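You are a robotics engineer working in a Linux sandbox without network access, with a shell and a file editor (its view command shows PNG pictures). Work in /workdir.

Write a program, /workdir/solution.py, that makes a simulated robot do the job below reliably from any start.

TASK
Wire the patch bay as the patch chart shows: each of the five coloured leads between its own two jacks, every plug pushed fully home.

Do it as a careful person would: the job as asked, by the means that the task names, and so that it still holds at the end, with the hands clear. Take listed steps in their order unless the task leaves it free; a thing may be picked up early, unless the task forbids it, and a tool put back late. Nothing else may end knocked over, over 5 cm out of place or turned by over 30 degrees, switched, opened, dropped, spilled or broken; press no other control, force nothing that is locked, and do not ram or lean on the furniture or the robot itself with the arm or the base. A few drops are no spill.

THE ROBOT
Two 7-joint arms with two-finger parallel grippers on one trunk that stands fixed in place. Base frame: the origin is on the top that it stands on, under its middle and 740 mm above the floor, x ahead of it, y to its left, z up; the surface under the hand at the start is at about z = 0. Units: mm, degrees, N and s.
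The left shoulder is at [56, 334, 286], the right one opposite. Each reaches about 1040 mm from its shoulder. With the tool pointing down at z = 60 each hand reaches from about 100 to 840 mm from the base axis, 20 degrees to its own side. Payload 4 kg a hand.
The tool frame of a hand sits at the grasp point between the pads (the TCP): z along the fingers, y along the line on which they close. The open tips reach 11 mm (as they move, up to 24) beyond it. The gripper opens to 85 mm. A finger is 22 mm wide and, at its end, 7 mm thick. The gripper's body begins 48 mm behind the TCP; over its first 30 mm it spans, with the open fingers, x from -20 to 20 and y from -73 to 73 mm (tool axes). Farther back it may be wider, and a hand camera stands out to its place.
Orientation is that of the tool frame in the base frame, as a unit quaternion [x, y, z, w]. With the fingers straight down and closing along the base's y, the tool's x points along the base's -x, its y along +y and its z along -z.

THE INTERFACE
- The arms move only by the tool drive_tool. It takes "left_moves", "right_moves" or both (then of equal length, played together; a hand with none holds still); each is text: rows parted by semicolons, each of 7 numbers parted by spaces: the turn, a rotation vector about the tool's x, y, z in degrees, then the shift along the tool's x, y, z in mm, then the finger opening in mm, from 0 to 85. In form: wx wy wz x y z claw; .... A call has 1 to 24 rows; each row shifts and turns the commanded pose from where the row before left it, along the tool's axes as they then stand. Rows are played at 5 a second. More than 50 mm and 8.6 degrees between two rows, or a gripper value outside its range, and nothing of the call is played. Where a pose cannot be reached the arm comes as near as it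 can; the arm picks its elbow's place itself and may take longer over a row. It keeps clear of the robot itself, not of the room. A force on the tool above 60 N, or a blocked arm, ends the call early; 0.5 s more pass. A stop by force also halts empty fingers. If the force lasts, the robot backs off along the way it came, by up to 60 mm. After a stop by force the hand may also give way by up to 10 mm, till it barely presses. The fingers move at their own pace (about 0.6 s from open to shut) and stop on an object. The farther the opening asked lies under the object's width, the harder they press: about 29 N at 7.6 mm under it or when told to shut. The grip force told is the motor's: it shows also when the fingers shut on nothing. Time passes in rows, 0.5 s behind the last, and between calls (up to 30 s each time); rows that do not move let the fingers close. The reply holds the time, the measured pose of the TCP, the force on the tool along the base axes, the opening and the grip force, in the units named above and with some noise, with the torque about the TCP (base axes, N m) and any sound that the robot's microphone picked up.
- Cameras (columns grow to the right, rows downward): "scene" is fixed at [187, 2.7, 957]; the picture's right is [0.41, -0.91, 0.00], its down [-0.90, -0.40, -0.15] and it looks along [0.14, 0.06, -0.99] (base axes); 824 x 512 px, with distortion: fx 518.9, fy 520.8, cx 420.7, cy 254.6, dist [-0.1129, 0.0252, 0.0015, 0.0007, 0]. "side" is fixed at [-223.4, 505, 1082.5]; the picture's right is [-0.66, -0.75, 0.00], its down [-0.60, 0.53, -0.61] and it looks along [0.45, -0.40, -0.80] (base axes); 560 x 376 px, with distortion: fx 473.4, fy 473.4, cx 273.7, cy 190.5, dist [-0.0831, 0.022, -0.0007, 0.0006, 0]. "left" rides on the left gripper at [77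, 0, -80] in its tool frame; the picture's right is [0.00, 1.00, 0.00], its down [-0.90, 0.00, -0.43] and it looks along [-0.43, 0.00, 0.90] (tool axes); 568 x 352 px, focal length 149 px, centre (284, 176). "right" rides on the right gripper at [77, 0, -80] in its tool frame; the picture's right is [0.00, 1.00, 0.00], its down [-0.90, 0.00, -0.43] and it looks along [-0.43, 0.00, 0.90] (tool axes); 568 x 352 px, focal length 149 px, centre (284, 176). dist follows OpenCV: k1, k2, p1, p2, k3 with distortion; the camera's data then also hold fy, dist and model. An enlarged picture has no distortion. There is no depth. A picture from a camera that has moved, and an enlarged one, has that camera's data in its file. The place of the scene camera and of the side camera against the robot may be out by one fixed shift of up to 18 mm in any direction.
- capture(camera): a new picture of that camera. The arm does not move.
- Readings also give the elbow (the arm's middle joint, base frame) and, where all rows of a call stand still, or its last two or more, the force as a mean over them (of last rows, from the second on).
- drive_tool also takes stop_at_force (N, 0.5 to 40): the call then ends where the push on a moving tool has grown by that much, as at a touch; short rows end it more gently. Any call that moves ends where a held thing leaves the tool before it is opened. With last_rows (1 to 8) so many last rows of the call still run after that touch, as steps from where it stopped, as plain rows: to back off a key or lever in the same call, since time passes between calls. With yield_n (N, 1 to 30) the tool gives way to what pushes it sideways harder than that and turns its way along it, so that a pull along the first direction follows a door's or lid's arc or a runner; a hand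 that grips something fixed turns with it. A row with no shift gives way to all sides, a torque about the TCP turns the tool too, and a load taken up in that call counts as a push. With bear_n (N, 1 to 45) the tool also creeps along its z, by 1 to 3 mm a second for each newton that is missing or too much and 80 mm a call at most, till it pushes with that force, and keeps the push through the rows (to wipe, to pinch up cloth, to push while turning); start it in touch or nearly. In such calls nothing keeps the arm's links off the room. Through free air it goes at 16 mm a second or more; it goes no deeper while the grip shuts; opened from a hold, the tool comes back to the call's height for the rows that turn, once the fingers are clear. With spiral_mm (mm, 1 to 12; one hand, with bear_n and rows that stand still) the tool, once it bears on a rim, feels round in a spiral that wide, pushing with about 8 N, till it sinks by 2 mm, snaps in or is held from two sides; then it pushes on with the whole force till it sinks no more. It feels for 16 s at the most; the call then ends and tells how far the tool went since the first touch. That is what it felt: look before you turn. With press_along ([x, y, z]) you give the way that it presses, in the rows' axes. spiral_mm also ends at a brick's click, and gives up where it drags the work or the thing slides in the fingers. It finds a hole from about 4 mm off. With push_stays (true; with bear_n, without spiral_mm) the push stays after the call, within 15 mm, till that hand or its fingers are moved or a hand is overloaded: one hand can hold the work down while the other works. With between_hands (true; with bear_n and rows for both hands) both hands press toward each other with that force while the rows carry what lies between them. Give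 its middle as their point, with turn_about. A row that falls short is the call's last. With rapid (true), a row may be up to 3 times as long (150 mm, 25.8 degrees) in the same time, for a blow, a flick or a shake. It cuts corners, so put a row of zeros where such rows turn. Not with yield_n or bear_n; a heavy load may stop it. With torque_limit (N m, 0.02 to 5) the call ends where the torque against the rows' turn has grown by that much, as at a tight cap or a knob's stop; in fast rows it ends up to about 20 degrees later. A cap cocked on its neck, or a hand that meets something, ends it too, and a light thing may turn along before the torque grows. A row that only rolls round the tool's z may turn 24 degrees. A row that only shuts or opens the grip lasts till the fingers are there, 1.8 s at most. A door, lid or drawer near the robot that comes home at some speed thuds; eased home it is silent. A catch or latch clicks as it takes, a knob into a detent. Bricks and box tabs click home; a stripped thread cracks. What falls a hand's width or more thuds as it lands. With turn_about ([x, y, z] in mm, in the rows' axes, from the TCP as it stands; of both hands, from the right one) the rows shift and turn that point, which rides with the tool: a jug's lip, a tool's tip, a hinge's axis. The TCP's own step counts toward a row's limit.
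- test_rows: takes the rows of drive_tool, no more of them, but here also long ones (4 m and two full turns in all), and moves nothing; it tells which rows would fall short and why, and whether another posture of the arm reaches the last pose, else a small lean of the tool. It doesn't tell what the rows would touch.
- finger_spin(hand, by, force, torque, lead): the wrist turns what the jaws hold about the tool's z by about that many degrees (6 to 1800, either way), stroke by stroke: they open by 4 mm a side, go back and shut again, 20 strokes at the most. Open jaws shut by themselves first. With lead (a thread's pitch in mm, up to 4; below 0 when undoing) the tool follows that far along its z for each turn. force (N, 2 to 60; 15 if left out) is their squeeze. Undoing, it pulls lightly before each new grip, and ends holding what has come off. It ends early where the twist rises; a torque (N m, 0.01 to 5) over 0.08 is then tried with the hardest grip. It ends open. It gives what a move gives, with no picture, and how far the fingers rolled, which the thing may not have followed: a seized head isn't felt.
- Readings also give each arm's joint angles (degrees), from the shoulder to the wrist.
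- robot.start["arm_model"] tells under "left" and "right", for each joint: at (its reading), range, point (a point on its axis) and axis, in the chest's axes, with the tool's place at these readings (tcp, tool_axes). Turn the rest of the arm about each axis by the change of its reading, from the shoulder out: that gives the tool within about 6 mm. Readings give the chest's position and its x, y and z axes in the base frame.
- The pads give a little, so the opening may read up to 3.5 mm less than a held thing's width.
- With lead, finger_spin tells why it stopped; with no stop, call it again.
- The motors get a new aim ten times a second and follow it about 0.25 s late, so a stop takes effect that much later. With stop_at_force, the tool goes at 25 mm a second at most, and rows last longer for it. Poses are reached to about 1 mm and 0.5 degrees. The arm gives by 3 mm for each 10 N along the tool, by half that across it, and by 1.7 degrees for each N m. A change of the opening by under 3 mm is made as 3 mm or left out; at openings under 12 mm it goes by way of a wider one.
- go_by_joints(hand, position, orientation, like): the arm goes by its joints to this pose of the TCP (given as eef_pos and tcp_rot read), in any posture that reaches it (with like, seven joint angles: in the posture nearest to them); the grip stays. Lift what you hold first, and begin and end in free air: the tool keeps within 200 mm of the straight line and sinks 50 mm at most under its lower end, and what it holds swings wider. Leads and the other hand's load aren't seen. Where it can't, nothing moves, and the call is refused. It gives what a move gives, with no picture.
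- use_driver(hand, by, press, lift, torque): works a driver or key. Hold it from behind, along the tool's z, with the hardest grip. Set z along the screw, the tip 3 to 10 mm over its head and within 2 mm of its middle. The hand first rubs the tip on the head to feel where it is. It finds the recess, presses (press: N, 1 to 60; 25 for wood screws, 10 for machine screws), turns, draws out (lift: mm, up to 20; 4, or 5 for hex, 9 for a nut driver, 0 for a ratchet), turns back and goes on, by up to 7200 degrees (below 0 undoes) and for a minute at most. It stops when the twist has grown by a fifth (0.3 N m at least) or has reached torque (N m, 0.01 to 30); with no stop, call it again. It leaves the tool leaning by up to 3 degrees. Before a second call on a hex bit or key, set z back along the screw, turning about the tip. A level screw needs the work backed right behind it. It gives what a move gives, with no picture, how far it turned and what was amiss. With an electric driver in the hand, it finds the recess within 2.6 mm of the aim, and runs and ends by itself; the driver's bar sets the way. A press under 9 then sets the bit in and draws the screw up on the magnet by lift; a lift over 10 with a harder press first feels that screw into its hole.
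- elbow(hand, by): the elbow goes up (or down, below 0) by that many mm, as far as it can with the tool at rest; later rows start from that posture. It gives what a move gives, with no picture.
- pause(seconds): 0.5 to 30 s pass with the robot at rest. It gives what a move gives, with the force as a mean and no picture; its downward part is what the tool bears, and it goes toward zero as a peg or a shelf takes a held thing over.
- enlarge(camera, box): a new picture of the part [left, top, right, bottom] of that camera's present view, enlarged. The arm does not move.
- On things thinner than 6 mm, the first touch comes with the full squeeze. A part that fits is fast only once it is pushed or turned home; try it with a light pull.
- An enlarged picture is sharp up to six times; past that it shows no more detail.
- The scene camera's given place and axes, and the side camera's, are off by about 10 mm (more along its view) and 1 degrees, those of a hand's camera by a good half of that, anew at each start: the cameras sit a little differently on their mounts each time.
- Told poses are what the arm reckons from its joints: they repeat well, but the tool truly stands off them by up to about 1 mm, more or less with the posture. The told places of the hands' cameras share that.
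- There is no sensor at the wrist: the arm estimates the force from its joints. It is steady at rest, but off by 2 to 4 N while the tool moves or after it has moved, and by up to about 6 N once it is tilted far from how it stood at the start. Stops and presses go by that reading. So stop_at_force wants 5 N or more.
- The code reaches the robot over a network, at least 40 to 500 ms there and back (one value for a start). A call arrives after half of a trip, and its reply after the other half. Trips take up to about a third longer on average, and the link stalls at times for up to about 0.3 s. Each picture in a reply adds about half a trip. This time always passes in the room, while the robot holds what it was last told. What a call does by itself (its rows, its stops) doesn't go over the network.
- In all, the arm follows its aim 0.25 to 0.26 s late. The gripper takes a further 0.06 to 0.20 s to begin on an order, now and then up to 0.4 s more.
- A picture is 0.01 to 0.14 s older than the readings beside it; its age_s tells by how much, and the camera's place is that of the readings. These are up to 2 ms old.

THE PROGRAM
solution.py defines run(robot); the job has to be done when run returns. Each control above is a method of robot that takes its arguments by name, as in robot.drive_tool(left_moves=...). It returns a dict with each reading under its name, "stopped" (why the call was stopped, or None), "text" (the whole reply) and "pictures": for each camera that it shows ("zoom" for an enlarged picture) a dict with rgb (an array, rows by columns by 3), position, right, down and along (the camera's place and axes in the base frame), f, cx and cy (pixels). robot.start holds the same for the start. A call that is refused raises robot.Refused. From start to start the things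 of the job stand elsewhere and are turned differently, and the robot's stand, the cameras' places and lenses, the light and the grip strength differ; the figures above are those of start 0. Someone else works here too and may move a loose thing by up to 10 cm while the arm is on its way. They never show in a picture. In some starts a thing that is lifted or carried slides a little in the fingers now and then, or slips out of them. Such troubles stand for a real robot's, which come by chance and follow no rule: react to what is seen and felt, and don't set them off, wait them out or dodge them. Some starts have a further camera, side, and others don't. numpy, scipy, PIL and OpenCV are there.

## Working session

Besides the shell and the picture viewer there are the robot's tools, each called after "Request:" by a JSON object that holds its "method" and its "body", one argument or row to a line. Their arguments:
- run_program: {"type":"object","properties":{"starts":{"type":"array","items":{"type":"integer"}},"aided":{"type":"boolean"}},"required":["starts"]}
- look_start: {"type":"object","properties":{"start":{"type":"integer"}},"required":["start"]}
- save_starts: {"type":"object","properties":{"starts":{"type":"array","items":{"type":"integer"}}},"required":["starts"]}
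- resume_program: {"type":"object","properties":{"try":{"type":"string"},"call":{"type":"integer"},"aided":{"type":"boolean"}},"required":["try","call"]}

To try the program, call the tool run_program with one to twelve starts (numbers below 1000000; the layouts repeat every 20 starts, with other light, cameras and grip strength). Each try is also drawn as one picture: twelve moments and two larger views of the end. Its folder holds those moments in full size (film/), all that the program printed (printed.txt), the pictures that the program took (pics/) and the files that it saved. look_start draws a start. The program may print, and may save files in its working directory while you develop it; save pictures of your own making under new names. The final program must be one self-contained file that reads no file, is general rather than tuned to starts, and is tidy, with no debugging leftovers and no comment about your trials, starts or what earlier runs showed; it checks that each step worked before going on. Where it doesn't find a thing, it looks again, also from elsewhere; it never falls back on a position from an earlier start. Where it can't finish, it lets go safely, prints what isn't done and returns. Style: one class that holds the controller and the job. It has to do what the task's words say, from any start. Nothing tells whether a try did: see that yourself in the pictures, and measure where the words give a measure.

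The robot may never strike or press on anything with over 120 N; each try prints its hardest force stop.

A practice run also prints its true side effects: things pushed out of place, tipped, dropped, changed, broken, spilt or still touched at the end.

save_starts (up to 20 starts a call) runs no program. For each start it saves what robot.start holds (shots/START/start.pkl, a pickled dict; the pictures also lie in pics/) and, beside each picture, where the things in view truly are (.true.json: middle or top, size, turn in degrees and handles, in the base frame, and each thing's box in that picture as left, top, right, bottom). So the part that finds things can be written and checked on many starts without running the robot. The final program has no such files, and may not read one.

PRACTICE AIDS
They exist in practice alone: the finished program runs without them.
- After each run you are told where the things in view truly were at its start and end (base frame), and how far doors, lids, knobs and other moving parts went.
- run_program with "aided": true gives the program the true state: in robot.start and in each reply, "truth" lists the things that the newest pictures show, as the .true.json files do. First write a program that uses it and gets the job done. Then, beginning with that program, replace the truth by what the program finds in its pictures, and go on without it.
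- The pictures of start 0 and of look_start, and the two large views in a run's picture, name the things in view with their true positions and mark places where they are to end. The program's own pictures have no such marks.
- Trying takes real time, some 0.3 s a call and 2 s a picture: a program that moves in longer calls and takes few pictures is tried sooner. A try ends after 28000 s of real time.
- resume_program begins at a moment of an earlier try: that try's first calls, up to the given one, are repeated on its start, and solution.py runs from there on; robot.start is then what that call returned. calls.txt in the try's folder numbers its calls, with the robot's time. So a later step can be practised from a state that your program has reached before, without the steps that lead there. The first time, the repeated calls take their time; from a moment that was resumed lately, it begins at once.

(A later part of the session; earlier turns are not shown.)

```bash
cd /workdir; cat src/a_head.py src/b_arm.py src/c_move.py
```

```text
"""Wire a patch bay as its chart shows.

Each plug is taken with the hand at a slant, stood upright and pushed into its
jack. The hand cameras find the bay, the chart and the plugs, and every move is
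tried on a model of the arm and the desk before it is made.

Lengths are in mm. A "stance" is a pose of the tool as six numbers: x, y, z,
heading (the side that the camera is on), lean (about that heading) and slant
(of the fingers toward that heading), the angles in degrees.
"""
from itertools import product

import cv2
import numpy as np
from scipy.optimize import least_squares, linear_sum_assignment
from scipy.spatial.transform import Rotation

HANDS = ("left", "right")
UP = np.array([0.0, 0.0, 1.0])
TOOL_DOWN = np.diag([1.0, -1.0, -1.0])
CAMERA_AT = np.array([77.0, 0.0, -80.0])

# The bay, in its own frame: origin in the middle of its top, y toward the outputs.
BAY_HALF = np.array([137.0, 67.0])
BAY_TOP = 53.0
MAP_STEP = 0.5
JACKS = np.array([[39.0 * (col - 2.5), 24.0 * row, 0.0] for row in (1, -1) for col in range(6)])

# The chart, in its own frame: origin in the middle of its front foot, y toward its back.
CHART_LEAN = np.radians(26.5)
CHART_HALF_WIDTH, CHART_DEPTH, CHART_TOP = 210.0, 193.0, 265.0
CHART_PANEL_AT, CHART_PANEL_HALF = 197.0, np.array([127.0, 68.0])
CHART_DOTS = JACKS[:, :2] * 1.025

# A plug, along its axis from the middle of its barrel.
BARREL_RADIUS, PIN_RADIUS = 7.0, 3.175
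BOOT_END, BARREL_HALF, PIN_TIP = -28.0, 18.0, 48.0
PIN_LENGTH = PIN_TIP - BARREL_HALF
CORD_REACH = 275.0      # how far a lead's two ends may be taken apart
CORD_CURL = 95.0        # how far to the side of an upright plug the springy cord holds its twin


def plug_outline():
    """Points of a plug's outline: along its axis, across, off toward its rim, weight and slope of each.

    Rows of the first kind lie on its sides, the others on the far half or the near half of a rim.
    """
    profile = [*((t, BARREL_RADIUS, 1.0, 0.0) for t in np.linspace(-16, 16, 9)),
               *((t, PIN_RADIUS, 0.8, 0.0) for t in (21, 25, 29, 33, 37, 41, 43, 45)),
               *((t, 3.3 + 0.16 * (t + 26), 0.5, 0.16) for t in (-26, -23.5, -21)),
               (46.7, 2.75, 1.5, -0.9), (47.4, 2.1, 1.5, -1.1)]
    sides = [(t, s * r, 0.0, weight, s * slope) for s in (-1, 1) for t, r, weight, slope in profile]
    outer, near = ([(t, s * u, np.sqrt(r * r - u * u), weight, 0.0) for s in (-1, 1) for t, r, u, weight in rims] for rims in (
        ((18, 7, 4.3, 1), (18, 7, 5.6, 1), (-18, 6.6, 5.4, 1), (48, 1.5, 0.3, 1.5), (48, 1.5, 0.9, 1.5)),
        ((18, 7, 0.8, 1), (18, 7, 2.3, 1), (-18, 4.6, 0.8, 1), (-18, 4.6, 2.6, 1), (-28, 3, 0.5, 1.5), (-28, 3, 1.5, 1.5))))
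    return np.array(sides + outer + near), np.repeat([0, 1, 2], [len(sides), len(outer), len(near)])


OUTLINE, OUTLINE_KIND = plug_outline()

# Colours as log(R/G) and log(B/G), counted from those of the bay's grey top.
HUES = {"green": (-0.66, -0.52), "blue": (-0.38, 0.58), "white": (0.01, -0.04),
        "red": (0.95, -0.1), "yellow": (0.2, -1.1)}

PAD_HALF, PAD_END = 11.0, 23.5
AHEAD = 5.0         # how far the middle of a held barrel is ahead of the pads' contact
GAP = 23.0          # finger opening round a plug
CAGE = 18.0         # finger opening that frees a plug but keeps it from rolling
SAFE_Z = 260.0      # tool height for travel, over the cords of the finished leads
HANG_Z = 420.0      # tool height at which a held plug's twin hangs clear of those cords
HOVER = 82.0        # a held pin's height over the bay while it is lined up

# Angles between the fingers and a plug that suit its insertion, each with a cost.
INSERTION_ANGLES = ((45.0, 0.0), (55.0, 0.4), (35.0, 0.6), (66.0, 1.0))
# Where a pin feels for a jack's mouth, toward the camera and sideways, after each fresh look.
SEARCHES = ([(0, 0), (-3, 0), (3, 0)], [(0, 0), (-5.5, 0), (0, 3), (0, -3), (5.5, 0)],
            [(0, 0), (-3, 2.5), (-3, -2.5), (3, 2.5), (3, -2.5)])


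def mirrored(balls, axis):
    balls = np.array(balls, float)
    other = balls.copy()
    other[:, axis] *= -1
    return np.vstack([balls, other])


# The hand as balls (x, y, z, radius) in the tool frame, the fingers' ends first.
HAND_BALLS = np.vstack([
    mirrored(mirrored([[6.5, 14.5, 19, 4.5], [6, 15.5, 9, 6], [6, 16.5, -3, 7], [6, 17.5, -14, 7]], 0), 1),
    mirrored(mirrored([[6, 30.5, -24, 9], [11, 18, -26, 10], [6, 43, -42, 11], [6, 55, -64, 13],
                       [10, 16, -48, 12], [6, 40, -76, 13]], 0), 1),
    mirrored([[-43, 8, -86, 16], [-43, 8, -112, 16], [60, 28, -135, 29]], 1),
    [[79, 0, -94, 26], [52, 0, -112, 18], [55, 0, -150, 30], [0, 0, -105, 43], [0, 0, -140, 45],
     [0, 0, -180, 45], [0, 0, -220, 48], [0, 0, -265, 56], [0, 0, -310, 58]]])
FINGER_BALLS = 16


def unit(v):
    return v / np.linalg.norm(v, axis=-1, keepdims=True)


def level(heading):
    """The level unit vector of a heading."""
    angle = np.radians(heading)
    return np.stack([np.cos(angle), np.sin(angle), np.zeros_like(angle)], -1)


def heading_of(v):
    return np.degrees(np.arctan2(v[..., 1], v[..., 0]))


def wrap(angle):
    return (angle + 180.0) % 360.0 - 180.0


def turned(heading):
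    """The axes, as columns, of a level frame with this heading."""
    x = level(np.asarray(heading, float))
    return np.stack([x, np.cross(UP, x), np.broadcast_to(UP, x.shape)], -1)


def axes_of(stance):
    angles = np.asarray(stance, float)[..., 3:] * [1, 1, -1]
    matrix = Rotation.from_euler("ZXY", angles.reshape(-1, 3), degrees=True).as_matrix()
    return matrix.reshape(angles.shape + (3,)) @ TOOL_DOWN


def stance_of(place, axes):
    turn = axes @ TOOL_DOWN
    angles = [np.arctan2(-turn[..., 0, 1], turn[..., 1, 1]), np.arcsin(np.clip(turn[..., 2, 1], -1, 1)),
              np.arctan2(turn[..., 2, 0], turn[..., 2, 2])]
    return np.concatenate([place, np.degrees(np.stack(angles, -1))], -1)


def stance_with(point, place, heading, slant, lean=0.0):
    """The stance that puts a point of the tool frame at a place."""
    stance = np.r_[0.0, 0.0, 0.0, heading, lean, slant]
    stance[:3] = place - axes_of(stance) @ point
    return stance


def shifted(stance, shift):
    return stance + np.r_[shift, 0.0, 0.0, 0.0]


def raised(stance, height):
    return shifted(stance, UP * max(height - stance[2], 0.0))


def backed(stance, far):
    """A stance drawn back as nearly upward as the plane of the pads allows."""
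    closing = axes_of(stance)[:, 1]
    return shifted(stance, far * unit(UP - closing[2] * closing))


def side_steps(stance, sweep):
    """Two stances for a pair of pictures, to the left and right of one."""
    return [shifted(stance, axes_of(stance)[:, 1] * sweep * side) for side in (-0.5, 0.5)]


def in_rows(stances, step=45.0, turn=7.5):
    """Cuts the straight ways between stances into steps that fit a row each."""
    rows = [stances[0]]
    for a, b in zip(stances, stances[1:]):
        count = max(np.linalg.norm(b[:3] - a[:3]) / step, np.linalg.norm(b[3:] - a[3:]) / turn)
        if count > 1e-6:
            rows.extend(np.linspace(a, b, int(np.ceil(count)) + 1)[1:])
    return np.array(rows)


def to_segment(points, a, b):
    along = np.clip((points - a) @ (b - a) / ((b - a) @ (b - a)), 0.0, 1.0)
    return np.linalg.norm(points - a - along[..., None] * (b - a), axis=-1)


def project(picture, points):
    ray = points - picture["position"]
    depth = np.maximum(ray @ picture["along"], 1.0)
    x, y = ray @ picture["right"] / depth, ray @ picture["down"] / depth
    if "dist" in picture:
        r2 = np.minimum(x * x + y * y, 1.5)
        gain = 1 + picture["dist"][0] * r2 + picture["dist"][1] * r2 * r2
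        x, y = x * gain, y * gain
    return np.stack([picture["cx"] + picture["f"] * x,
                     picture["cy"] + picture.get("fy", picture["f"]) * y], -1)


def ray_of(picture, pixel):
    x, y = (np.asarray(pixel) - [picture["cx"], picture["cy"]]).T / picture["f"]
    return unit(picture["along"] + np.multiply.outer(x, picture["right"]) + np.multiply.outer(y, picture["down"]))


def sample(picture, image, points, how=cv2.INTER_LINEAR):
    """An image's values where the points lie in it; 0 outside it."""
    pixels = project(picture, points).astype(np.float32)
    values = cv2.remap(image, pixels.reshape(-1, *pixels.shape[-2:]), None, how)
    return values.reshape(points.shape[:-1] + image.shape[2:])


def grid(half, step):
    """Points of the plane z = 0 round its origin, as rows by columns by 3."""
    x, y = np.meshgrid(*(np.arange(-round(h / step), round(h / step) + 1) * step for h in half))
    return np.stack([x, y, np.zeros_like(x)], -1)


def log_grey(picture):
    return np.log(picture["rgb"].astype(np.float32).mean(2) + 8)


def log_hue(rgb, cast=(0.0, 0.0)):
    """log(R/G) and log(B/G) less a camera's cast, and the log of the brightest channel."""
    log = np.log(rgb.astype(np.float32) + 8)
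    return log[..., 0] - log[..., 1] - cast[0], log[..., 2] - log[..., 1] - cast[1], log.max(-1)


def hold_way(hold):
    """The way that the pin points in the tool frame.

    A hold is the barrel's place there, the pin's angle from the fingers and its skew toward one pad.
    """
    angle, skew = np.radians(hold[..., 3]), np.radians(hold[..., 4])
    return np.stack([np.sin(angle) * np.cos(skew), np.sin(skew), np.cos(angle) * np.cos(skew)], -1)


def held_point(hold, along=0.0):
    """A point of a held plug's axis in the tool frame."""
    return hold[..., :3] + along * hold_way(hold)


def firm(hold):
    """Whether a hold has the pin pointing well ahead and enough of the barrel between the pads to push it."""
    barrel = held_point(hold, np.arange(-BARREL_HALF, BARREL_HALF)[:, None])
    between = (np.abs(barrel[:, 0]) <= PAD_HALF) & (barrel[:, 2] <= PAD_END)
    lowest = np.max(np.array([[PAD_HALF, 0, PAD_END], [-PAD_HALF, 0, PAD_END]]) @ hold_way(hold))
    return 20 < hold[3] < 76 and between.sum() >= 4 and held_point(hold, BARREL_HALF) @ hold_way(hold) > lowest + 4


def fine_detail(grey, blur):
    """What is left of a top view without its shading and glare; 0 where it shows nothing."""
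    seen = cv2.erode((grey > 0).astype(np.float32), np.ones((5, 5)))
    smooth = cv2.GaussianBlur(grey * seen, (0, 0), blur) / (cv2.GaussianBlur(seen, (0, 0), blur) + 1e-6)
    return np.tanh((grey - smooth) / 0.25) * seen


def pin_way(plugs):
    """The way that the pin points, for plugs given as x, y, z, heading and rise."""
    rise = np.radians(plugs[..., 4:5])
    return level(plugs[..., 3]) * np.cos(rise) + UP * np.sin(rise)


def plug_points(plugs, along):
    """Points of the plugs' axes, this far from the middle of the barrel toward the pin."""
    return plugs[..., None, :3] + pin_way(plugs)[..., None, :] * np.array(along, float)[:, None]


def ramp(x, low, high):
    return np.clip((x - low) / (high - low), 0.0, 1.0)


class PatchBayJob:
    """The controller and the job."""

    def __init__(self, robot):
        self.robot = robot
        self.readings = robot.start
        self.random = np.random.default_rng(0)
        chest, axes = np.array(robot.start["chest position"]), np.array(robot.start["chest axes"])
        self.models = {hand: self.arm_model(robot.start["arm_model"][hand], chest, axes) for hand in HANDS}
        self.openings = dict.fromkeys(HANDS, 85.0)
        self.parked = set()
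        self.heard = set()      # "snap" and "pop": a plug went home, or left it
        self.active = None      # the hand at work
        self.casts = {}         # hand: its camera's colour cast
        self.print_map = None   # the fine detail of the bay's top
        self.mounts = {}        # hand: how its camera truly sits against its told place
        self.bay = None         # x, y, heading
        self.chart = None       # x, y, heading
        self.wiring = {}        # colour: its two jacks
        self.seated = {}        # jack: colour
        self.curls = {}         # colour: the side to which its cord curls from the plug that was seated first
        self.desk = []          # points known to lie on the desk
        self.setbacks = []      # stances in which a grasp or an insertion failed
        self.loose = {colour: [] for colour in HUES}         # colour: its loose plugs as last seen

    # ------------------------------------------------------------ arm model

    @staticmethod
    def arm_model(told, chest, axes):
        spins = unit(np.array(told["axis"]) @ axes)
        return {"at": np.radians(told["at"]), "range": np.radians(told["range"]),
                "points": chest + np.array(told["point"]) @ axes, "spins": spins,
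                "skews": np.array([np.cross(np.eye(3), spin) for spin in spins]),
                "tcp": chest + np.array(told["tcp"]) @ axes,
                "axes": Rotation.from_matrix((np.array(told["tool_axes"]) @ axes).T).as_matrix()}

    def forward(self, hand, joints):
        """Tool place and axes, joint places and joint axes for a batch of postures."""
        model = self.models[hand]
        turn, shift = np.tile(np.eye(3), (len(joints), 1, 1)), np.zeros((len(joints), 3))
        points, spins = [], []
        for angle, point, spin, skew in zip((joints - model["at"]).T, model["points"], model["spins"], model["skews"]):
            points.append(turn @ point + shift)
            spins.append(turn @ spin)
            angle = angle[:, None, None]
            turn = turn @ (np.eye(3) + np.sin(angle) * skew + (1 - np.cos(angle)) * (skew @ skew))
            shift = points[-1] - turn @ point
        return turn @ model["tcp"] + shift, turn @ model["axes"], np.stack(points, 1), np.stack(spins, 1)

    def step_toward(self, hand, joints, stances):
        """One least-squares step of a batch of postures, as the arm takes it, and how far off they were."""
        place, axes, points, spins = self.forward(hand, joints)
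        twist = Rotation.from_matrix(axes_of(stances) @ axes.transpose(0, 2, 1)).as_rotvec()
        error = np.hstack([(stances[:, :3] - place) / 1000, twist])
        motion = np.concatenate([np.cross(spins, place[:, None] - points) / 1000, spins], 2)
        low, high = self.models[hand]["range"].T
        free = np.ones(joints.shape)
        for _ in range(2):
            weighted = motion * free[..., None]
            system = motion.transpose(0, 2, 1) @ weighted + 1e-4 * np.eye(6)
            change = np.clip((weighted @ np.linalg.solve(system, error[..., None]))[..., 0], -0.5, 0.5)
            free[(joints + change < low) | (joints + change > high)] = 1e-4
        return np.clip(joints + change, low, high), np.linalg.norm(error * [1000, 1000, 1000, 200, 200, 200], axis=1)

    def posture(self, hand):
        return np.radians(self.readings[hand + "_joint angles"])

    def tool(self, hand):
        axes = Rotation.from_quat(self.readings[hand + "_tcp_rot"]).as_matrix()
        return np.array(self.readings[hand + "_eef_pos"], float), axes

    def stance(self, hand, near=0.0):
        """The hand's stance, with its heading within half a turn of the one given."""
< truncated 20 characters >nce_of(*self.tool(hand))
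        stance[3] = near + wrap(stance[3] - near)
        return stance

    # ------------------------------------------------------------ clearances

    def on_bay(self, points):
        return np.r_[self.bay[:2], BAY_TOP] + points @ turned(self.bay[2]).T

    def in_bay(self, points):
        return (points - np.r_[self.bay[:2], BAY_TOP]) @ turned(self.bay[2])

    def room_distance(self, points):
        """How far points are from the bay, its plugs, the chart and the wall behind the chart."""
        local = self.in_bay(points)
        out = np.concatenate([np.abs(local[..., :2]) - BAY_HALF, local[..., 2:]], -1)
        distance = np.linalg.norm(np.maximum(out, 0), axis=-1) + np.minimum(out.max(-1), 0)
        over = np.maximum(local[..., 2] - (BARREL_HALF - BOOT_END), 0) ** 2
        for jack in self.seated:
            aside = (local[..., 0] - JACKS[jack, 0]) ** 2 + (local[..., 1] - JACKS[jack, 1]) ** 2
            distance = np.minimum(distance, np.sqrt(aside + over) - BARREL_RADIUS)
        return np.minimum(distance, self.chart_distance(points) - 8)

    def chart_distance(self, points):
        """How far points are from the chart and from the wall behind it."""
        x, y, z = np.moveaxis((points - np.r_[self.chart[:2], 0]) @ turned(self.chart[2]), -1, 0)
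        ahead = z * np.sin(CHART_LEAN) - y * np.cos(CHART_LEAN)
        chart = np.maximum(np.maximum(np.abs(x) - CHART_HALF_WIDTH, z - CHART_TOP), ahead)
        return np.minimum(chart, CHART_DEPTH - y)

    def body_distance(self, hand, points):
        """How far points are from the mast, the arms' feet and the other arm, unless that is yet to be parked."""
        other = HANDS[hand == "left"]
        rods = [([-100, 0, 80], [45, 0, 80], 42), ([0, 0, 0], [0, 0, 60], 48), ([0, 0, 100], [-200, 0, 950], 30)]
        for model in self.models.values():
            rods.append((model["points"][1] * [1, 1, 0], model["points"][1], 55))
        if other != self.active:
            tool, _, joints, _ = self.forward(other, self.posture(other)[None])
            chain = [*joints[0, [1, 3, 5]], tool[0]]
            rods += [(a, b, 75) for a, b in zip(chain, chain[1:])]
        return np.min([to_segment(points, np.array(a, float), np.array(b, float)) - r for a, b, r in rods], 0)

    def hand_clearance(self, hand, places, axes):
        """The least room round the hand in each pose; the fingers' ends may touch the desk."""
        points = places[..., None, :] + HAND_BALLS[:, :3] @ np.swapaxes(axes, -1, -2)
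        distance = self.room_distance(points)
        rest = points[..., FINGER_BALLS:, :]
        distance[..., FINGER_BALLS:] = np.min(
            [distance[..., FINGER_BALLS:], rest[..., 2], self.body_distance(hand, rest)], 0)
        return (distance - HAND_BALLS[:, 3]).min(-1)

    def loop_cost(self, stances):
        """How deep the hand is, in each stance, where the cords of the finished leads are apt to be."""
        points = stances[:, None, :3] + HAND_BALLS[FINGER_BALLS:, :3] @ axes_of(stances).transpose(0, 2, 1)
        cost = np.zeros(len(stances))
        for jacks in self.wiring.values():
            if all(jack in self.seated for jack in jacks):
                apart = to_segment(points, *self.on_bay(JACKS[jacks] + 95 * UP)) - HAND_BALLS[FINGER_BALLS:, 3]
                cost += 0.8 * ramp(apart[:, -12:].min(1), 70, -30)
        return cost

    def setback_cost(self, stances):
        """How often something has failed near each stance, counting double where the hand was turned alike."""
        cost = np.zeros(len(stances))
        for failed in self.setbacks:
            alike = np.linalg.norm(wrap(stances[:, 3:] - failed[3:]), axis=1) < 25
            cost += ramp(np.linalg.norm(stances[:, :3] - failed[:3], axis=1), 45, 30) * (1 + alike)
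        return cost

    def arm_clearance(self, hand, joints):
        """The least room round the elbow and forearm in each posture."""
        points = self.forward(hand, joints)[2]
        points = np.stack([(points[:, 1] + 2 * points[:, 3]) / 3, points[:, 3],
                           (points[:, 3] + points[:, 4]) / 2, points[:, 4], points[:, 5]], 1)
        distance = np.min([self.room_distance(points), self.body_distance(hand, points), points[..., 2]], 0)
        return distance.min(1) - 58

    # ------------------------------------------------------------ planning

    def follow(self, hand, joints, routes):
        """Plays routes on the model from these postures: each one's strain, inf where it fails."""
        limits = self.models[hand]["range"]
        length = max(map(len, routes))
        routes = np.array([np.vstack([route, np.tile(route[-1], (length - len(route), 1))]) for route in routes])
        joints, strain = joints.copy(), np.zeros(len(routes))
        for row in range(length):
            live = np.flatnonzero(np.isfinite(strain))
            if not len(live):
                break
            now = joints[live]
            for _ in range(3):
                now, error = self.step_toward(hand, now, routes[live, row])
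            slack = np.degrees(np.minimum(now - limits[:, 0], limits[:, 1] - now))
            room = self.arm_clearance(hand, now)
            jump = np.degrees(np.abs(now - joints[live]).max(1))
            cost = (ramp(slack.min(1), 12, 0) + 2 * ramp(slack[:, [3, 5]].min(1), 8, 0) + 2 * ramp(room, 30, 0)
                    + ramp(np.degrees(now[:, 3]), 40, 15) + ramp(jump, 14, 30))
            cost[(error > 1.5) | (room < 0) | (jump > 30)] = np.inf
            joints[live], strain[live] = now, np.maximum(strain[live], cost)
        return strain

    def postures_for(self, hand, stances):
        """For each stance, elbow-up postures with the elbow swung differently; NaN where there is none."""
        foot = self.models[hand]["points"][1]
        wrists = stances[:, :3] - 310 * axes_of(stances)[..., 2] - foot
        spin = self.models[hand]["spins"][0, 2]
        found = []
        for swing in (0, -35, 35, -70, 70):
            joints = np.tile(np.radians([0.0, 30, swing, 95, 0, 60, 0]), (len(stances), 1))
            place, _, points, _ = self.forward(hand, joints[:1])
            joints[:, 0] = np.radians(wrap(spin * (heading_of(wrists) - heading_of(points[0, 5] - foot))))
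            place, axes, _, spins = self.forward(hand, joints)
            want = axes_of(stances)[..., 0]
            joints[:, 6] = np.clip(np.arctan2(np.sum(np.cross(axes[..., 0], want) * spins[:, 6], 1),
                                              np.sum(axes[..., 0] * want, 1)), -3.0, 3.0)
            for _ in range(14):
                joints, error = self.step_toward(hand, joints, stances)
            joints[error > 0.5] = np.nan
            found.append(joints)
        return np.stack(found, 1)

    def swing_is_clear(self, hand, start, end):
        """Whether the arm stays clear, and near the straight line, while its joints go from start to end."""
        joints = np.linspace(start, end, 25)
        places, axes, _, _ = self.forward(hand, joints)
        return (places[:, 2].min() > min(places[0, 2], places[-1, 2]) - 25
                and to_segment(places, places[0], places[-1] + 0.01).max() < 180
                and self.hand_clearance(hand, places, axes).min() > 0 and self.arm_clearance(hand, joints).min() > 0)

    def reachable(self, hand, stances):
        """Which of these stances the arm can take with its elbow and forearm clear."""
        if not len(stances):
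            return np.zeros(0, bool)
        postures = self.postures_for(hand, np.array(stances))
        room = self.arm_clearance(hand, np.nan_to_num(postures).reshape(-1, 7)).reshape(len(stances), -1)
        return np.any((room > 0) & np.isfinite(postures[..., 0]), 1)

    def choose(self, options):
        """The cheapest option that its arm can play, with its "lead_in" and "swing" filled in; or None.

        An option has a hand, a cost and a route of stances. The hand rises, comes over the route's
        beginning, either in a straight line or by a swing of its joints, and sinks to it.
        """
        options = sorted(options, key=lambda option: option["cost"])
        for first in range(0, min(len(options), 200), 40):
            ranked = [plan for hand in HANDS for plan in self.ways_into(
                hand, [option for option in options[first:first + 40] if option["hand"] == hand])]
            for plan in sorted(ranked, key=lambda plan: plan["cost"]):
                hand = plan["hand"]
                if plan["swing"] is None or self.swing_is_clear(hand, self.risen_posture(hand), plan["swing"]):
                    return plan
        return None

    def playable(self, hand, options):
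        """The cheapest option whose route the hand can play from where it is; or None."""
        options = sorted(options, key=lambda option: option["cost"])
        for first in range(0, min(len(options), 200), 40):
            clear = [option for option in options[first:first + 40] if self.route_clearance(hand, option["route"]) >= 0]
            if clear:
                routes = [in_rows([self.stance(hand, option["route"][0][3]), *option["route"]]) for option in clear]
                costs = self.follow(hand, np.tile(self.posture(hand), (len(clear), 1)), routes)
                if np.isfinite(costs).any():
                    return clear[np.argmin(costs + [option["cost"] for option in clear])]
        return None

    def ways_into(self, hand, options):
        """A plan for each way in which the arm can come to an option's route and play it."""
        options = [option for option in options if self.route_clearance(hand, option["route"]) >= 0]
        if not options:
            return []
        here, posture = self.stance(hand), self.posture(hand)
        tops = np.array([raised(option["route"][0], SAFE_Z) for option in options])
        trials = []
        for option, top, postures in zip(options, tops, self.postures_for(hand, tops)):
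            for laps in (-360, 0, 360):
                start = np.r_[here[:3], top[3] + wrap(here[3] - top[3]) + laps, here[4:]]
                lead_in = [start, raised(start, SAFE_Z), top]
                rows = in_rows(lead_in)[1:]
                if abs(start[3] - top[3]) < 300 and (not len(rows) or self.route_clearance(hand, rows) >= 0):
                    trials.append((dict(option, lead_in=lead_in, swing=None), posture, len(rows) / 50))
            trials += [(dict(option, lead_in=[top], swing=joints), joints, 0.4 + np.abs(joints - posture).max() / 4)
                       for joints in postures if np.isfinite(joints).all()]
        if not trials:
            return []
        strains = self.follow(hand, np.array([joints for _, joints, _ in trials]),
                              [in_rows([*plan["lead_in"], *plan["route"]]) for plan, _, _ in trials])
        return [dict(plan, cost=plan["cost"] + effort + strain)
                for (plan, _, effort), strain in zip(trials, strains) if np.isfinite(strain)]

    def risen_posture(self, hand):
        joints = self.posture(hand)[None]
        here = self.stance(hand)
        for stance in in_rows([here, raised(here, SAFE_Z)]):
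            for _ in range(2):
                joints, _ = self.step_toward(hand, joints, stance[None])
        return joints[0]

    def route_clearance(self, hand, route):
        rows = in_rows(route, step=45.01, turn=7.51)
        return self.hand_clearance(hand, rows[:, :3], axes_of(rows)).min()

    # ------------------------------------------------------------ motion

    def ask(self, control, **arguments):
        """Calls one of the robot's controls and notes what its microphone picked up."""
        reply = getattr(self.robot, control)(**arguments)
        self.heard.update(sound for sound in ("snap", "pop") if sound in reply["text"])
        return reply

    def row_texts(self, hand, stances, step=45.0, turn=7.5):
        """The rows that take the hand from where it is through the stances."""
        rows = in_rows([self.stance(hand, stances[0][3]), *stances], step, turn)
        axes = axes_of(rows)
        back = axes[:-1].transpose(0, 2, 1)
        turns = Rotation.from_matrix(back @ axes[1:]).as_rotvec(degrees=True) if len(rows) > 1 else []
        shifts = (back @ np.diff(rows[:, :3], axis=0)[..., None])[..., 0]
        return [" ".join(f"{x:.3f}" for x in (*w, *s, self.openings[hand])) for w, s in zip(turns, shifts)]

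    def drive(self, hand, rows, **guard):
        """Plays rows; False if the robot stopped them early."""
        for first in range(0, len(rows), 24):
            self.readings = self.ask("drive_tool", **{hand + "_moves": ";".join(rows[first:first + 24])}, **guard)
            if self.readings["stopped"]:
                return False
        return True

    def move(self, hand, stances, step=45.0, turn=7.5, **guard):
        """Goes through the stances; False if the hand did not arrive."""
        if not self.drive(hand, self.row_texts(hand, stances, step, turn), **guard):
            return False
        miss = self.stance(hand, stances[-1][3]) - stances[-1]
        return np.linalg.norm(miss[:3]) < 5 and np.linalg.norm(miss[3:]) < 3

    def set_fingers(self, hand, opening):
        self.openings[hand] = opening
        self.drive(hand, [f"0 0 0 0 0 0 {opening}"] * 2)

    def begin(self, plan):
        """Brings the hand to the first stance of a chosen plan."""
        hand, lead_in = plan["hand"], plan["lead_in"]
        self.parked.discard(hand)
        if plan["swing"] is not None:
            self.move(hand, [raised(self.stance(hand), SAFE_Z)])
            try:
                self.readings = self.ask(
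                    "go_by_joints", hand=hand, position=lead_in[0][:3].tolist(), like=np.degrees(plan["swing"]).tolist(),
                    orientation=Rotation.from_matrix(axes_of(lead_in[0])).as_quat().tolist())
            except self.robot.Refused:
                return False
        return self.move(hand, [*lead_in, plan["route"][0]])

    def park(self, hand):
        """Draws a hand up beside its own shoulder, on the side away from the other arm."""
        if hand in self.parked:
            return
        side = 1 if hand == "left" else -1
        foot = self.models[hand]["points"][1] * [1, 1, 0]
        heading = self.stance(hand)[3]
        options = []
        for bearing in side * np.arange(-15.0, 91.0, 15.0):
            for turn in (0, -60, 60, -120, 120, 180):
                stance = np.r_[foot + 260 * level(bearing) + 400 * UP, heading + turn, 0, 0]
                if self.route_clearance(hand, [stance]) > 40:
                    options.append({"hand": hand, "route": [stance], "cost": abs(bearing - 75 * side) / 20})
        plan = self.choose(options)
        if plan and self.begin(plan):
            self.parked.add(hand)

    def take_turn(self, hand):
        """Clears the other arm out of this one's way."""
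        self.park(HANDS[hand == "left"])
        self.active = hand
```

```bash
cd /workdir; cat src/d_see.py
```

```text
    # ------------------------------------------------------------ pictures

    def corrected(self, picture, mount):
        """The picture with its camera's place and axes set right by a mount's shift and turn."""
        axes = np.column_stack([picture["right"], picture["down"], picture["along"]])
        right, down, along = (axes @ Rotation.from_rotvec(mount[3:], degrees=True).as_matrix()).T
        return dict(picture, position=picture["position"] + axes @ mount[:3], right=right, down=down, along=along)

    def told_camera(self, hand):
        """The hand's camera as it stands now, from its place on the tool at the start."""
        start = self.robot.start
        first = start["pictures"][hand]
        place, axes = self.tool(hand)
        turn = axes @ Rotation.from_quat(start[hand + "_tcp_rot"]).as_matrix().T
        return dict(first, position=place + turn @ (first["position"] - start[hand + "_eef_pos"]),
                    **{axis: turn @ first[axis] for axis in ("right", "down", "along")})

    def photograph(self, hand, points, radius):
        """An enlarged picture of these points and of what lies within the radius round them."""
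        mount = self.mounts.get(hand, np.zeros(6))
        camera = self.corrected(self.told_camera(hand), mount)
        around = np.reshape(points, (-1, 1, 3)) + radius * np.array(
            [camera["right"], -camera["right"], camera["down"], -camera["down"]])
        pixels = project(camera, around.reshape(-1, 3))
        size = np.array(camera["rgb"].shape[1::-1], float)
        low, high = np.clip(pixels.min(0), 0, size), np.clip(pixels.max(0), 0, size)
        half = size / 2 * np.clip(((high - low) / size).max(), 1 / 6, 1)
        middle = np.clip((low + high) / 2, half, size - half)
        box = [int(x) for x in np.rint(np.r_[middle - half, middle + half])]
        told = self.ask("enlarge", camera=hand, box=box)["pictures"]["zoom"]
        return dict(self.corrected(told, mount), cast=self.casts.get(hand))

    def views_of(self, hand, target, distance, slants=(0.0, 20.0, 35.0), sweep=0.0):
        """Options that hold the hand's camera this far from a target and then sweep it sideways."""
        options = []
        for heading in self.stance(hand)[3] + np.arange(-180.0, 180.0, 22.5):
            for slant in slants:
                stance = stance_with(CAMERA_AT + [0, 0, distance], target, heading, slant)
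                route = side_steps(stance, sweep)
                if self.route_clearance(hand, route) > 10:
                    options.append({"hand": hand, "route": route, "cost": slant / 30 + self.loop_cost(stance[None])[0]})
        return options

    def fresh_view(self, hand, options, seen_from):
        """Goes to the view that differs most from the last few, and adds it to them; False if there is none."""
        for option in options if seen_from else ():
            apart = Rotation.from_matrix(axes_of(option["route"][0])) * Rotation.concatenate(seen_from[-4:]).inv()
            option["cost"] = -np.minimum(np.degrees(apart.magnitude()), 100).min() / 15
        plan = self.choose(options)
        if plan:
            self.begin(plan)
            seen_from.append(Rotation.from_matrix(self.tool(hand)[1]))
        return bool(plan)

    def search(self, score, start, spread, rounds=12, count=200):
        """Climbs a score by random trials in a narrowing cloud; the best trial and its score."""
        best, cloud = np.array(start, float), np.diag(np.square(spread, dtype=float))
        for _ in range(rounds):
            trials = self.random.multivariate_normal(best, cloud, count)
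            trials[0] = best
            scores = score(trials)
            order = np.argsort(-scores)
            steps = trials[order[:count // 8]] - best
            best, cloud = trials[order[0]], 0.25 * cloud + 0.6 * steps.T @ steps / len(steps)
        return best, scores[order[0]]

    # ------------------------------------------------------------ the bay

    @staticmethod
    def ring_map(grey, step):
        """How much each pixel of a top view looks like the middle of a jack, from -1 to 1."""
        reach = int(11 / step)
        radius = np.hypot(*np.mgrid[-reach:reach + 1, -reach:reach + 1]) * step
        ring = (ramp(radius, 2.7, 4.3) * ramp(radius, 8.8, 7.2)).astype(np.float32)
        seen = cv2.erode((grey > 0).astype(np.float32), np.ones(radius.shape))
        return np.pad(cv2.matchTemplate(grey, ring, cv2.TM_CCOEFF_NORMED), reach) * seen

    def find_bay(self, picture, middle, half):
        """The bay's x, y and heading from its grid of jacks, the share of them that show, and the grid's scale."""
        step = 1.5
        points = grid(np.add(half, 114), step) + np.r_[middle, BAY_TOP]
        rings = ramp(self.ring_map(sample(picture, log_grey(picture), points), step), 0.35, 0.75)
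        rings = cv2.GaussianBlur(cv2.dilate(rings, np.ones((3, 3))), (0, 0), 0.7)
        edge, (rows, cols) = int(114 / step), rings.shape
        best = (None, -1.0, 1.0)
        for heading in np.arange(-200.0, -20.0, 1.5):
            for scale in (0.92, 0.96, 1.0, 1.04, 1.08):
                offsets = np.rint(scale * JACKS @ turned(heading).T / step).astype(int)
                total = sum(rings[edge + j:rows - edge + j, edge + i:cols - edge + i] for i, j, _ in offsets)
                _, share, _, (col, row) = cv2.minMaxLoc(total / len(JACKS))
                if share > best[1]:
                    best = (np.r_[points[row + edge, col + edge, :2], heading], share, scale)
        return best

    def ring_sightings(self, picture, bay, scale):
        """The jacks that show plainly in a picture, and their pixels."""
        step, axes = 0.33, turned(bay[2])
        marks, pixels = [], []
        for jack in JACKS:
            middle = np.r_[bay[:2], BAY_TOP] + scale * axes @ jack
            grey = sample(picture, log_grey(picture), middle + scale * grid((19, 19), step) @ axes.T)
            quality, offset = self.peak(self.ring_map(grey, step))
            if quality > 0.7 and grey.min() > 0:
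                marks.append(jack)
                pixels.append(project(picture, middle + scale * axes @ np.r_[offset * step, 0]))
        return np.reshape(marks, (-1, 3)), np.reshape(pixels, (-1, 2))

    @staticmethod
    def peak(match):
        """The height of a map's peak and its place from the map's middle, to a part of a pixel."""
        _, height, _, (col, row) = cv2.minMaxLoc(match)
        if not (0 < row < match.shape[0] - 1 and 0 < col < match.shape[1] - 1):
            return 0.0, np.zeros(2)
        lines = np.array([match[row, col - 1:col + 2], match[row - 1:row + 2, col]])
        fine = (lines[:, 2] - lines[:, 0]) / np.maximum(4 * lines[:, 1] - 2 * lines[:, 0] - 2 * lines[:, 2], 1e-9)
        return height, [col, row] + fine - (np.array(match.shape[::-1]) - 1) / 2

    @staticmethod
    def top_points(pose, marks):
        """Marks of the bay's top in the base frame, for a pose of x, y, heading, rise and two tilts."""
        tilt = Rotation.from_rotvec([pose[4], pose[5], 0], degrees=True).as_matrix()
        return np.r_[pose[:2], BAY_TOP + pose[3]] + marks @ (turned(pose[2]) @ tilt).T

    def calibrate(self, hand):
        """Looks at the jacks from several sides and works out how the hand's camera sits on its mount."""
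        sightings, seen_from = [], []
        for count in range(12):
            distance, slants = (230.0, (-40.0, -30.0)) if count % 2 else (290.0, (0.0, 20.0, 35.0))
            if not self.fresh_view(hand, self.views_of(hand, self.on_bay(np.zeros(3)), distance, slants), seen_from):
                continue
            for radius in (60.0, 170.0):
                picture = self.photograph(hand, self.on_bay(JACKS), radius)
                bay, share, scale = self.find_bay(picture, self.bay[:2], (130, 130))
                if share > 0.6:
                    self.bay = bay
                    marks, pixels = self.ring_sightings(picture, bay, scale)
                    sightings += [(picture, marks, pixels)] * (len(marks) >= 6)
                    break
            if len(sightings) >= 6 and self.fit_mount(hand, sightings[-6:]):
                return True
        return False

    def fit_mount(self, hand, sightings):
        """Fits the camera's mount and the bay's pose to sightings of the jacks; False if they disagree."""
        def misses(x):
            return [(project(self.corrected(picture, x[:6]), self.top_points(x[6:], marks)) - pixels).ravel()
                    for picture, marks, pixels in sightings]

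        def misfit(x):
            return np.r_[np.concatenate(misses(x)), x[:3] / 20, x[3:6] / 3, x[9] / 1.5, x[10:] / 0.5]

        x = least_squares(misfit, np.r_[np.zeros(6), self.bay, np.zeros(3)], loss="soft_l1").x
        sightings = [(picture, *self.ring_sightings(self.corrected(picture, x[:6]), x[6:9], 1.0))
                     for picture, _, _ in sightings]
        x = least_squares(misfit, x, loss="soft_l1", f_scale=0.5).x
        self.last_quality = [np.abs(miss).mean() if len(miss) else 9 for miss in misses(x)]
        if any(len(miss) < 8 or np.abs(miss).mean() > 0.8 for miss in misses(x)):
            return False
        self.mounts[hand], self.bay = x[:6], x[6:9]
        pictures = [self.corrected(picture, x[:6]) for picture, _, _ in sightings]
        self.learn_top(hand, pictures, self.top_points(x[6:], grid(BAY_HALF - [14, 3], MAP_STEP)))
        return True

    def learn_top(self, hand, pictures, points):
        """Notes the camera's cast on the bay's grey top and, the first time, the print on that top."""
        colours = np.vstack([sample(picture, picture["rgb"], points[::8, ::8]).reshape(-1, 3) for picture in pictures])
        self.casts[hand] = np.median(log_hue(colours[colours.max(1) > 0])[:2], 1)
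        if self.print_map is None:
            details = [fine_detail(sample(picture, log_grey(picture), points), 4 / MAP_STEP) for picture in pictures]
            self.print_map = np.mean(details, 0).astype(np.float32)

    def match_top(self, picture, bay, reach, shrink, window=np.s_[:, :]):
        """How well the print on the bay's top fits a picture near a pose, and the shift that fits best."""
        step = MAP_STEP * shrink
        known = cv2.GaussianBlur(self.print_map, (0, 0), shrink / 2)[window][::shrink, ::shrink]
        corner = grid(BAY_HALF - [14, 3], MAP_STEP)[window][0, 0]
        border = int(reach / step)
        rows, cols = np.mgrid[-border:known.shape[0] + border, -border:known.shape[1] + border] * step
        points = self.top_points(np.r_[bay, 0, 0, 0], corner + np.stack([cols, rows, 0 * rows], -1))
        grey = cv2.GaussianBlur(log_grey(picture), (0, 0), shrink / 3)
        seen = fine_detail(sample(picture, grey, points), 4 / step)
        energy = cv2.matchTemplate(seen * seen, np.ones_like(known), cv2.TM_CCORR)
        own = np.sum(known * known)
        quality, offset = self.peak(cv2.matchTemplate(seen, known, cv2.TM_CCORR) / np.sqrt(own * np.maximum(energy, own)))
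        return quality, (turned(bay[2]) @ np.r_[offset * step, 0])

    def track_bay(self, picture, reach=12, turns=np.arange(-2.0, 2.1, 1.0), least=0.25):
        """Brings the bay's pose up to date from a picture; False if it doesn't show there."""
        poses = self.bay + np.outer(turns, UP)
        qualities, shifts = zip(*(self.match_top(picture, pose, reach, 3) for pose in poses))
        best = int(np.argmax(qualities))
        self.last_quality = qualities[best]
        if qualities[best] < least or best in (0, len(poses) - 1):
            return False
        low, high, next_high = qualities[best - 1:best + 2]
        turn = (turns[1] - turns[0]) * (next_high - low) / (4 * high - 2 * low - 2 * next_high)
        self.bay = poses[best] + shifts[best] + turn * UP
        return True

    def look_for_bay(self, hand):
        """Checks on the bay from where the hand is, far round its last pose if need be; whether it shows."""
        camera = self.told_camera(hand)
        sights = unit(self.on_bay(JACKS) - camera["position"])
        if np.mean((sights[:, 2] < -0.5) & (sights @ camera["along"] > 0.6)) < 0.5:
            return False
        picture = self.photograph(hand, self.on_bay(JACKS), 130.0)
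        return self.track_bay(picture) or self.track_bay(picture, 140, np.arange(-90.0, 90.1, 1.5), 0.28)

    def jack_places(self, picture):
        """Where the jacks are, in height too, from how the pieces of the bay's print lie in a picture."""
        spots, size = grid(BAY_HALF - [14, 3], MAP_STEP), int(32 / MAP_STEP)
        marks, pixels = [], []
        for row in range(0, len(spots) - size + 1, size // 2):
            for col in range(0, spots.shape[1] - size + 1, size // 2):
                window = np.s_[row:row + size, col:col + size]
                ink = np.square(self.print_map[window])
                quality, shift = self.match_top(picture, self.bay, 4, 1, window) if ink.mean() > 0.08 else (0.0, None)
                if quality > 0.6:
                    marks.append(np.average(spots[window].reshape(-1, 3), 0, ink.ravel()))
                    pixels.append(project(picture, self.on_bay(marks[-1]) + shift))
        marks, pixels = np.reshape(marks, (-1, 3)), np.reshape(pixels, (-1, 2))

        def misfit(pose):
            return np.r_[(project(picture, self.top_points(pose, marks)) - pixels).ravel(),
                         (pose[:3] - self.bay) / [4, 4, 2], pose[3] / 1.5, pose[4:] / 0.3]

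        pose = least_squares(misfit, np.r_[self.bay, 0, 0, 0], loss="soft_l1", f_scale=0.5).x
        self.last_quality = (len(marks), pose[3], np.median(np.abs(misfit(pose))))
        return self.top_points(pose, JACKS)

    # ------------------------------------------------------------ the chart

    @staticmethod
    def on_chart(charts, spots):
        """Spots of the chart's face, counted from the middle of its diagram, for a batch of chart poses."""
        up_face = spots[:, 1] + CHART_PANEL_AT
        local = np.column_stack([spots[:, 0], up_face * np.sin(CHART_LEAN), up_face * np.cos(CHART_LEAN)])
        return (charts * [1, 1, 0])[:, None] + local @ turned(charts[:, 2]).transpose(0, 2, 1)

    def find_chart(self, pictures):
        """The chart's x, y and heading, from its dark diagram on the pale card, and how plainly it shows."""
        along = np.linspace(-0.9, 0.9, 8)
        rim = np.vstack([[(t, s) for t in along for s in (-1, 1)], [(s, t) for t in along[1:-1] for s in (-1, 1)]])
        normals = np.where(np.abs(rim) == 1, rim, 0)
        dark = [rim * CHART_PANEL_HALF - normals * inset for inset in (3, 8)]
        pale = [rim * CHART_PANEL_HALF + normals * [wide, high] for wide, high in ((4, 3), (30, 5), (65, 4))]
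        greys = [cv2.GaussianBlur(log_grey(picture), (0, 0), 1.0) for picture in pictures]

        def score(charts):
            total = 0.0
            for picture, grey in zip(pictures, greys):
                inside = sample(picture, grey, self.on_chart(charts, np.vstack(dark))).reshape(len(charts), 2, -1)
                outside = sample(picture, grey, self.on_chart(charts, np.vstack(pale))).reshape(len(charts), 3, -1)
                contrast = ramp(outside[:, :, None] - inside[:, None], 0.1, 0.8) * (inside[:, None] > 0)
                total = total + contrast.mean((1, 2, 3))
            return total / len(pictures)

        aside, behind, turn = np.meshgrid(np.arange(-260, 261, 20), np.arange(90, 350, 6), np.arange(-21, 22, 6))
        places = self.on_bay(np.stack([aside, behind, 0 * turn], -1).reshape(-1, 3))
        charts = np.column_stack([places[:, :2], self.bay[2] + turn.ravel()])
        starts = charts[np.argsort(-score(charts))[:4]]
        return max((self.search(score, start, [8, 8, 3]) for start in starts), key=lambda found: found[1])

    def read_chart(self, picture):
        """Each colour's two jacks, from the dots of the diagram; None if they don't read plainly."""
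        spots = (CHART_DOTS[:, None] + grid((3, 3), 1.5)[..., :2].reshape(-1, 2)).reshape(-1, 2)
        colours = sample(picture, picture["rgb"], self.on_chart(self.chart[None], spots)).reshape(len(JACKS), -1, 3)
        red, blue, light = log_hue(np.median(colours, 1), picture["cast"])
        names = list(HUES)
        hues = np.array([HUES[name] for name in names for _ in range(2)])
        cost = np.hypot(red[:, None] - hues[:, 0], blue[:, None] - hues[:, 1])
        whites = [name == "white" for name in names for _ in range(2)]
        cost[:, whites] += (light.max() - light)[:, None]
        dots, slots = linear_sum_assignment(cost)
        if cost[dots, slots].max() > 0.55:
            return None
        return {name: sorted(dots[slots // 2 == k].tolist()) for k, name in enumerate(names)}
```

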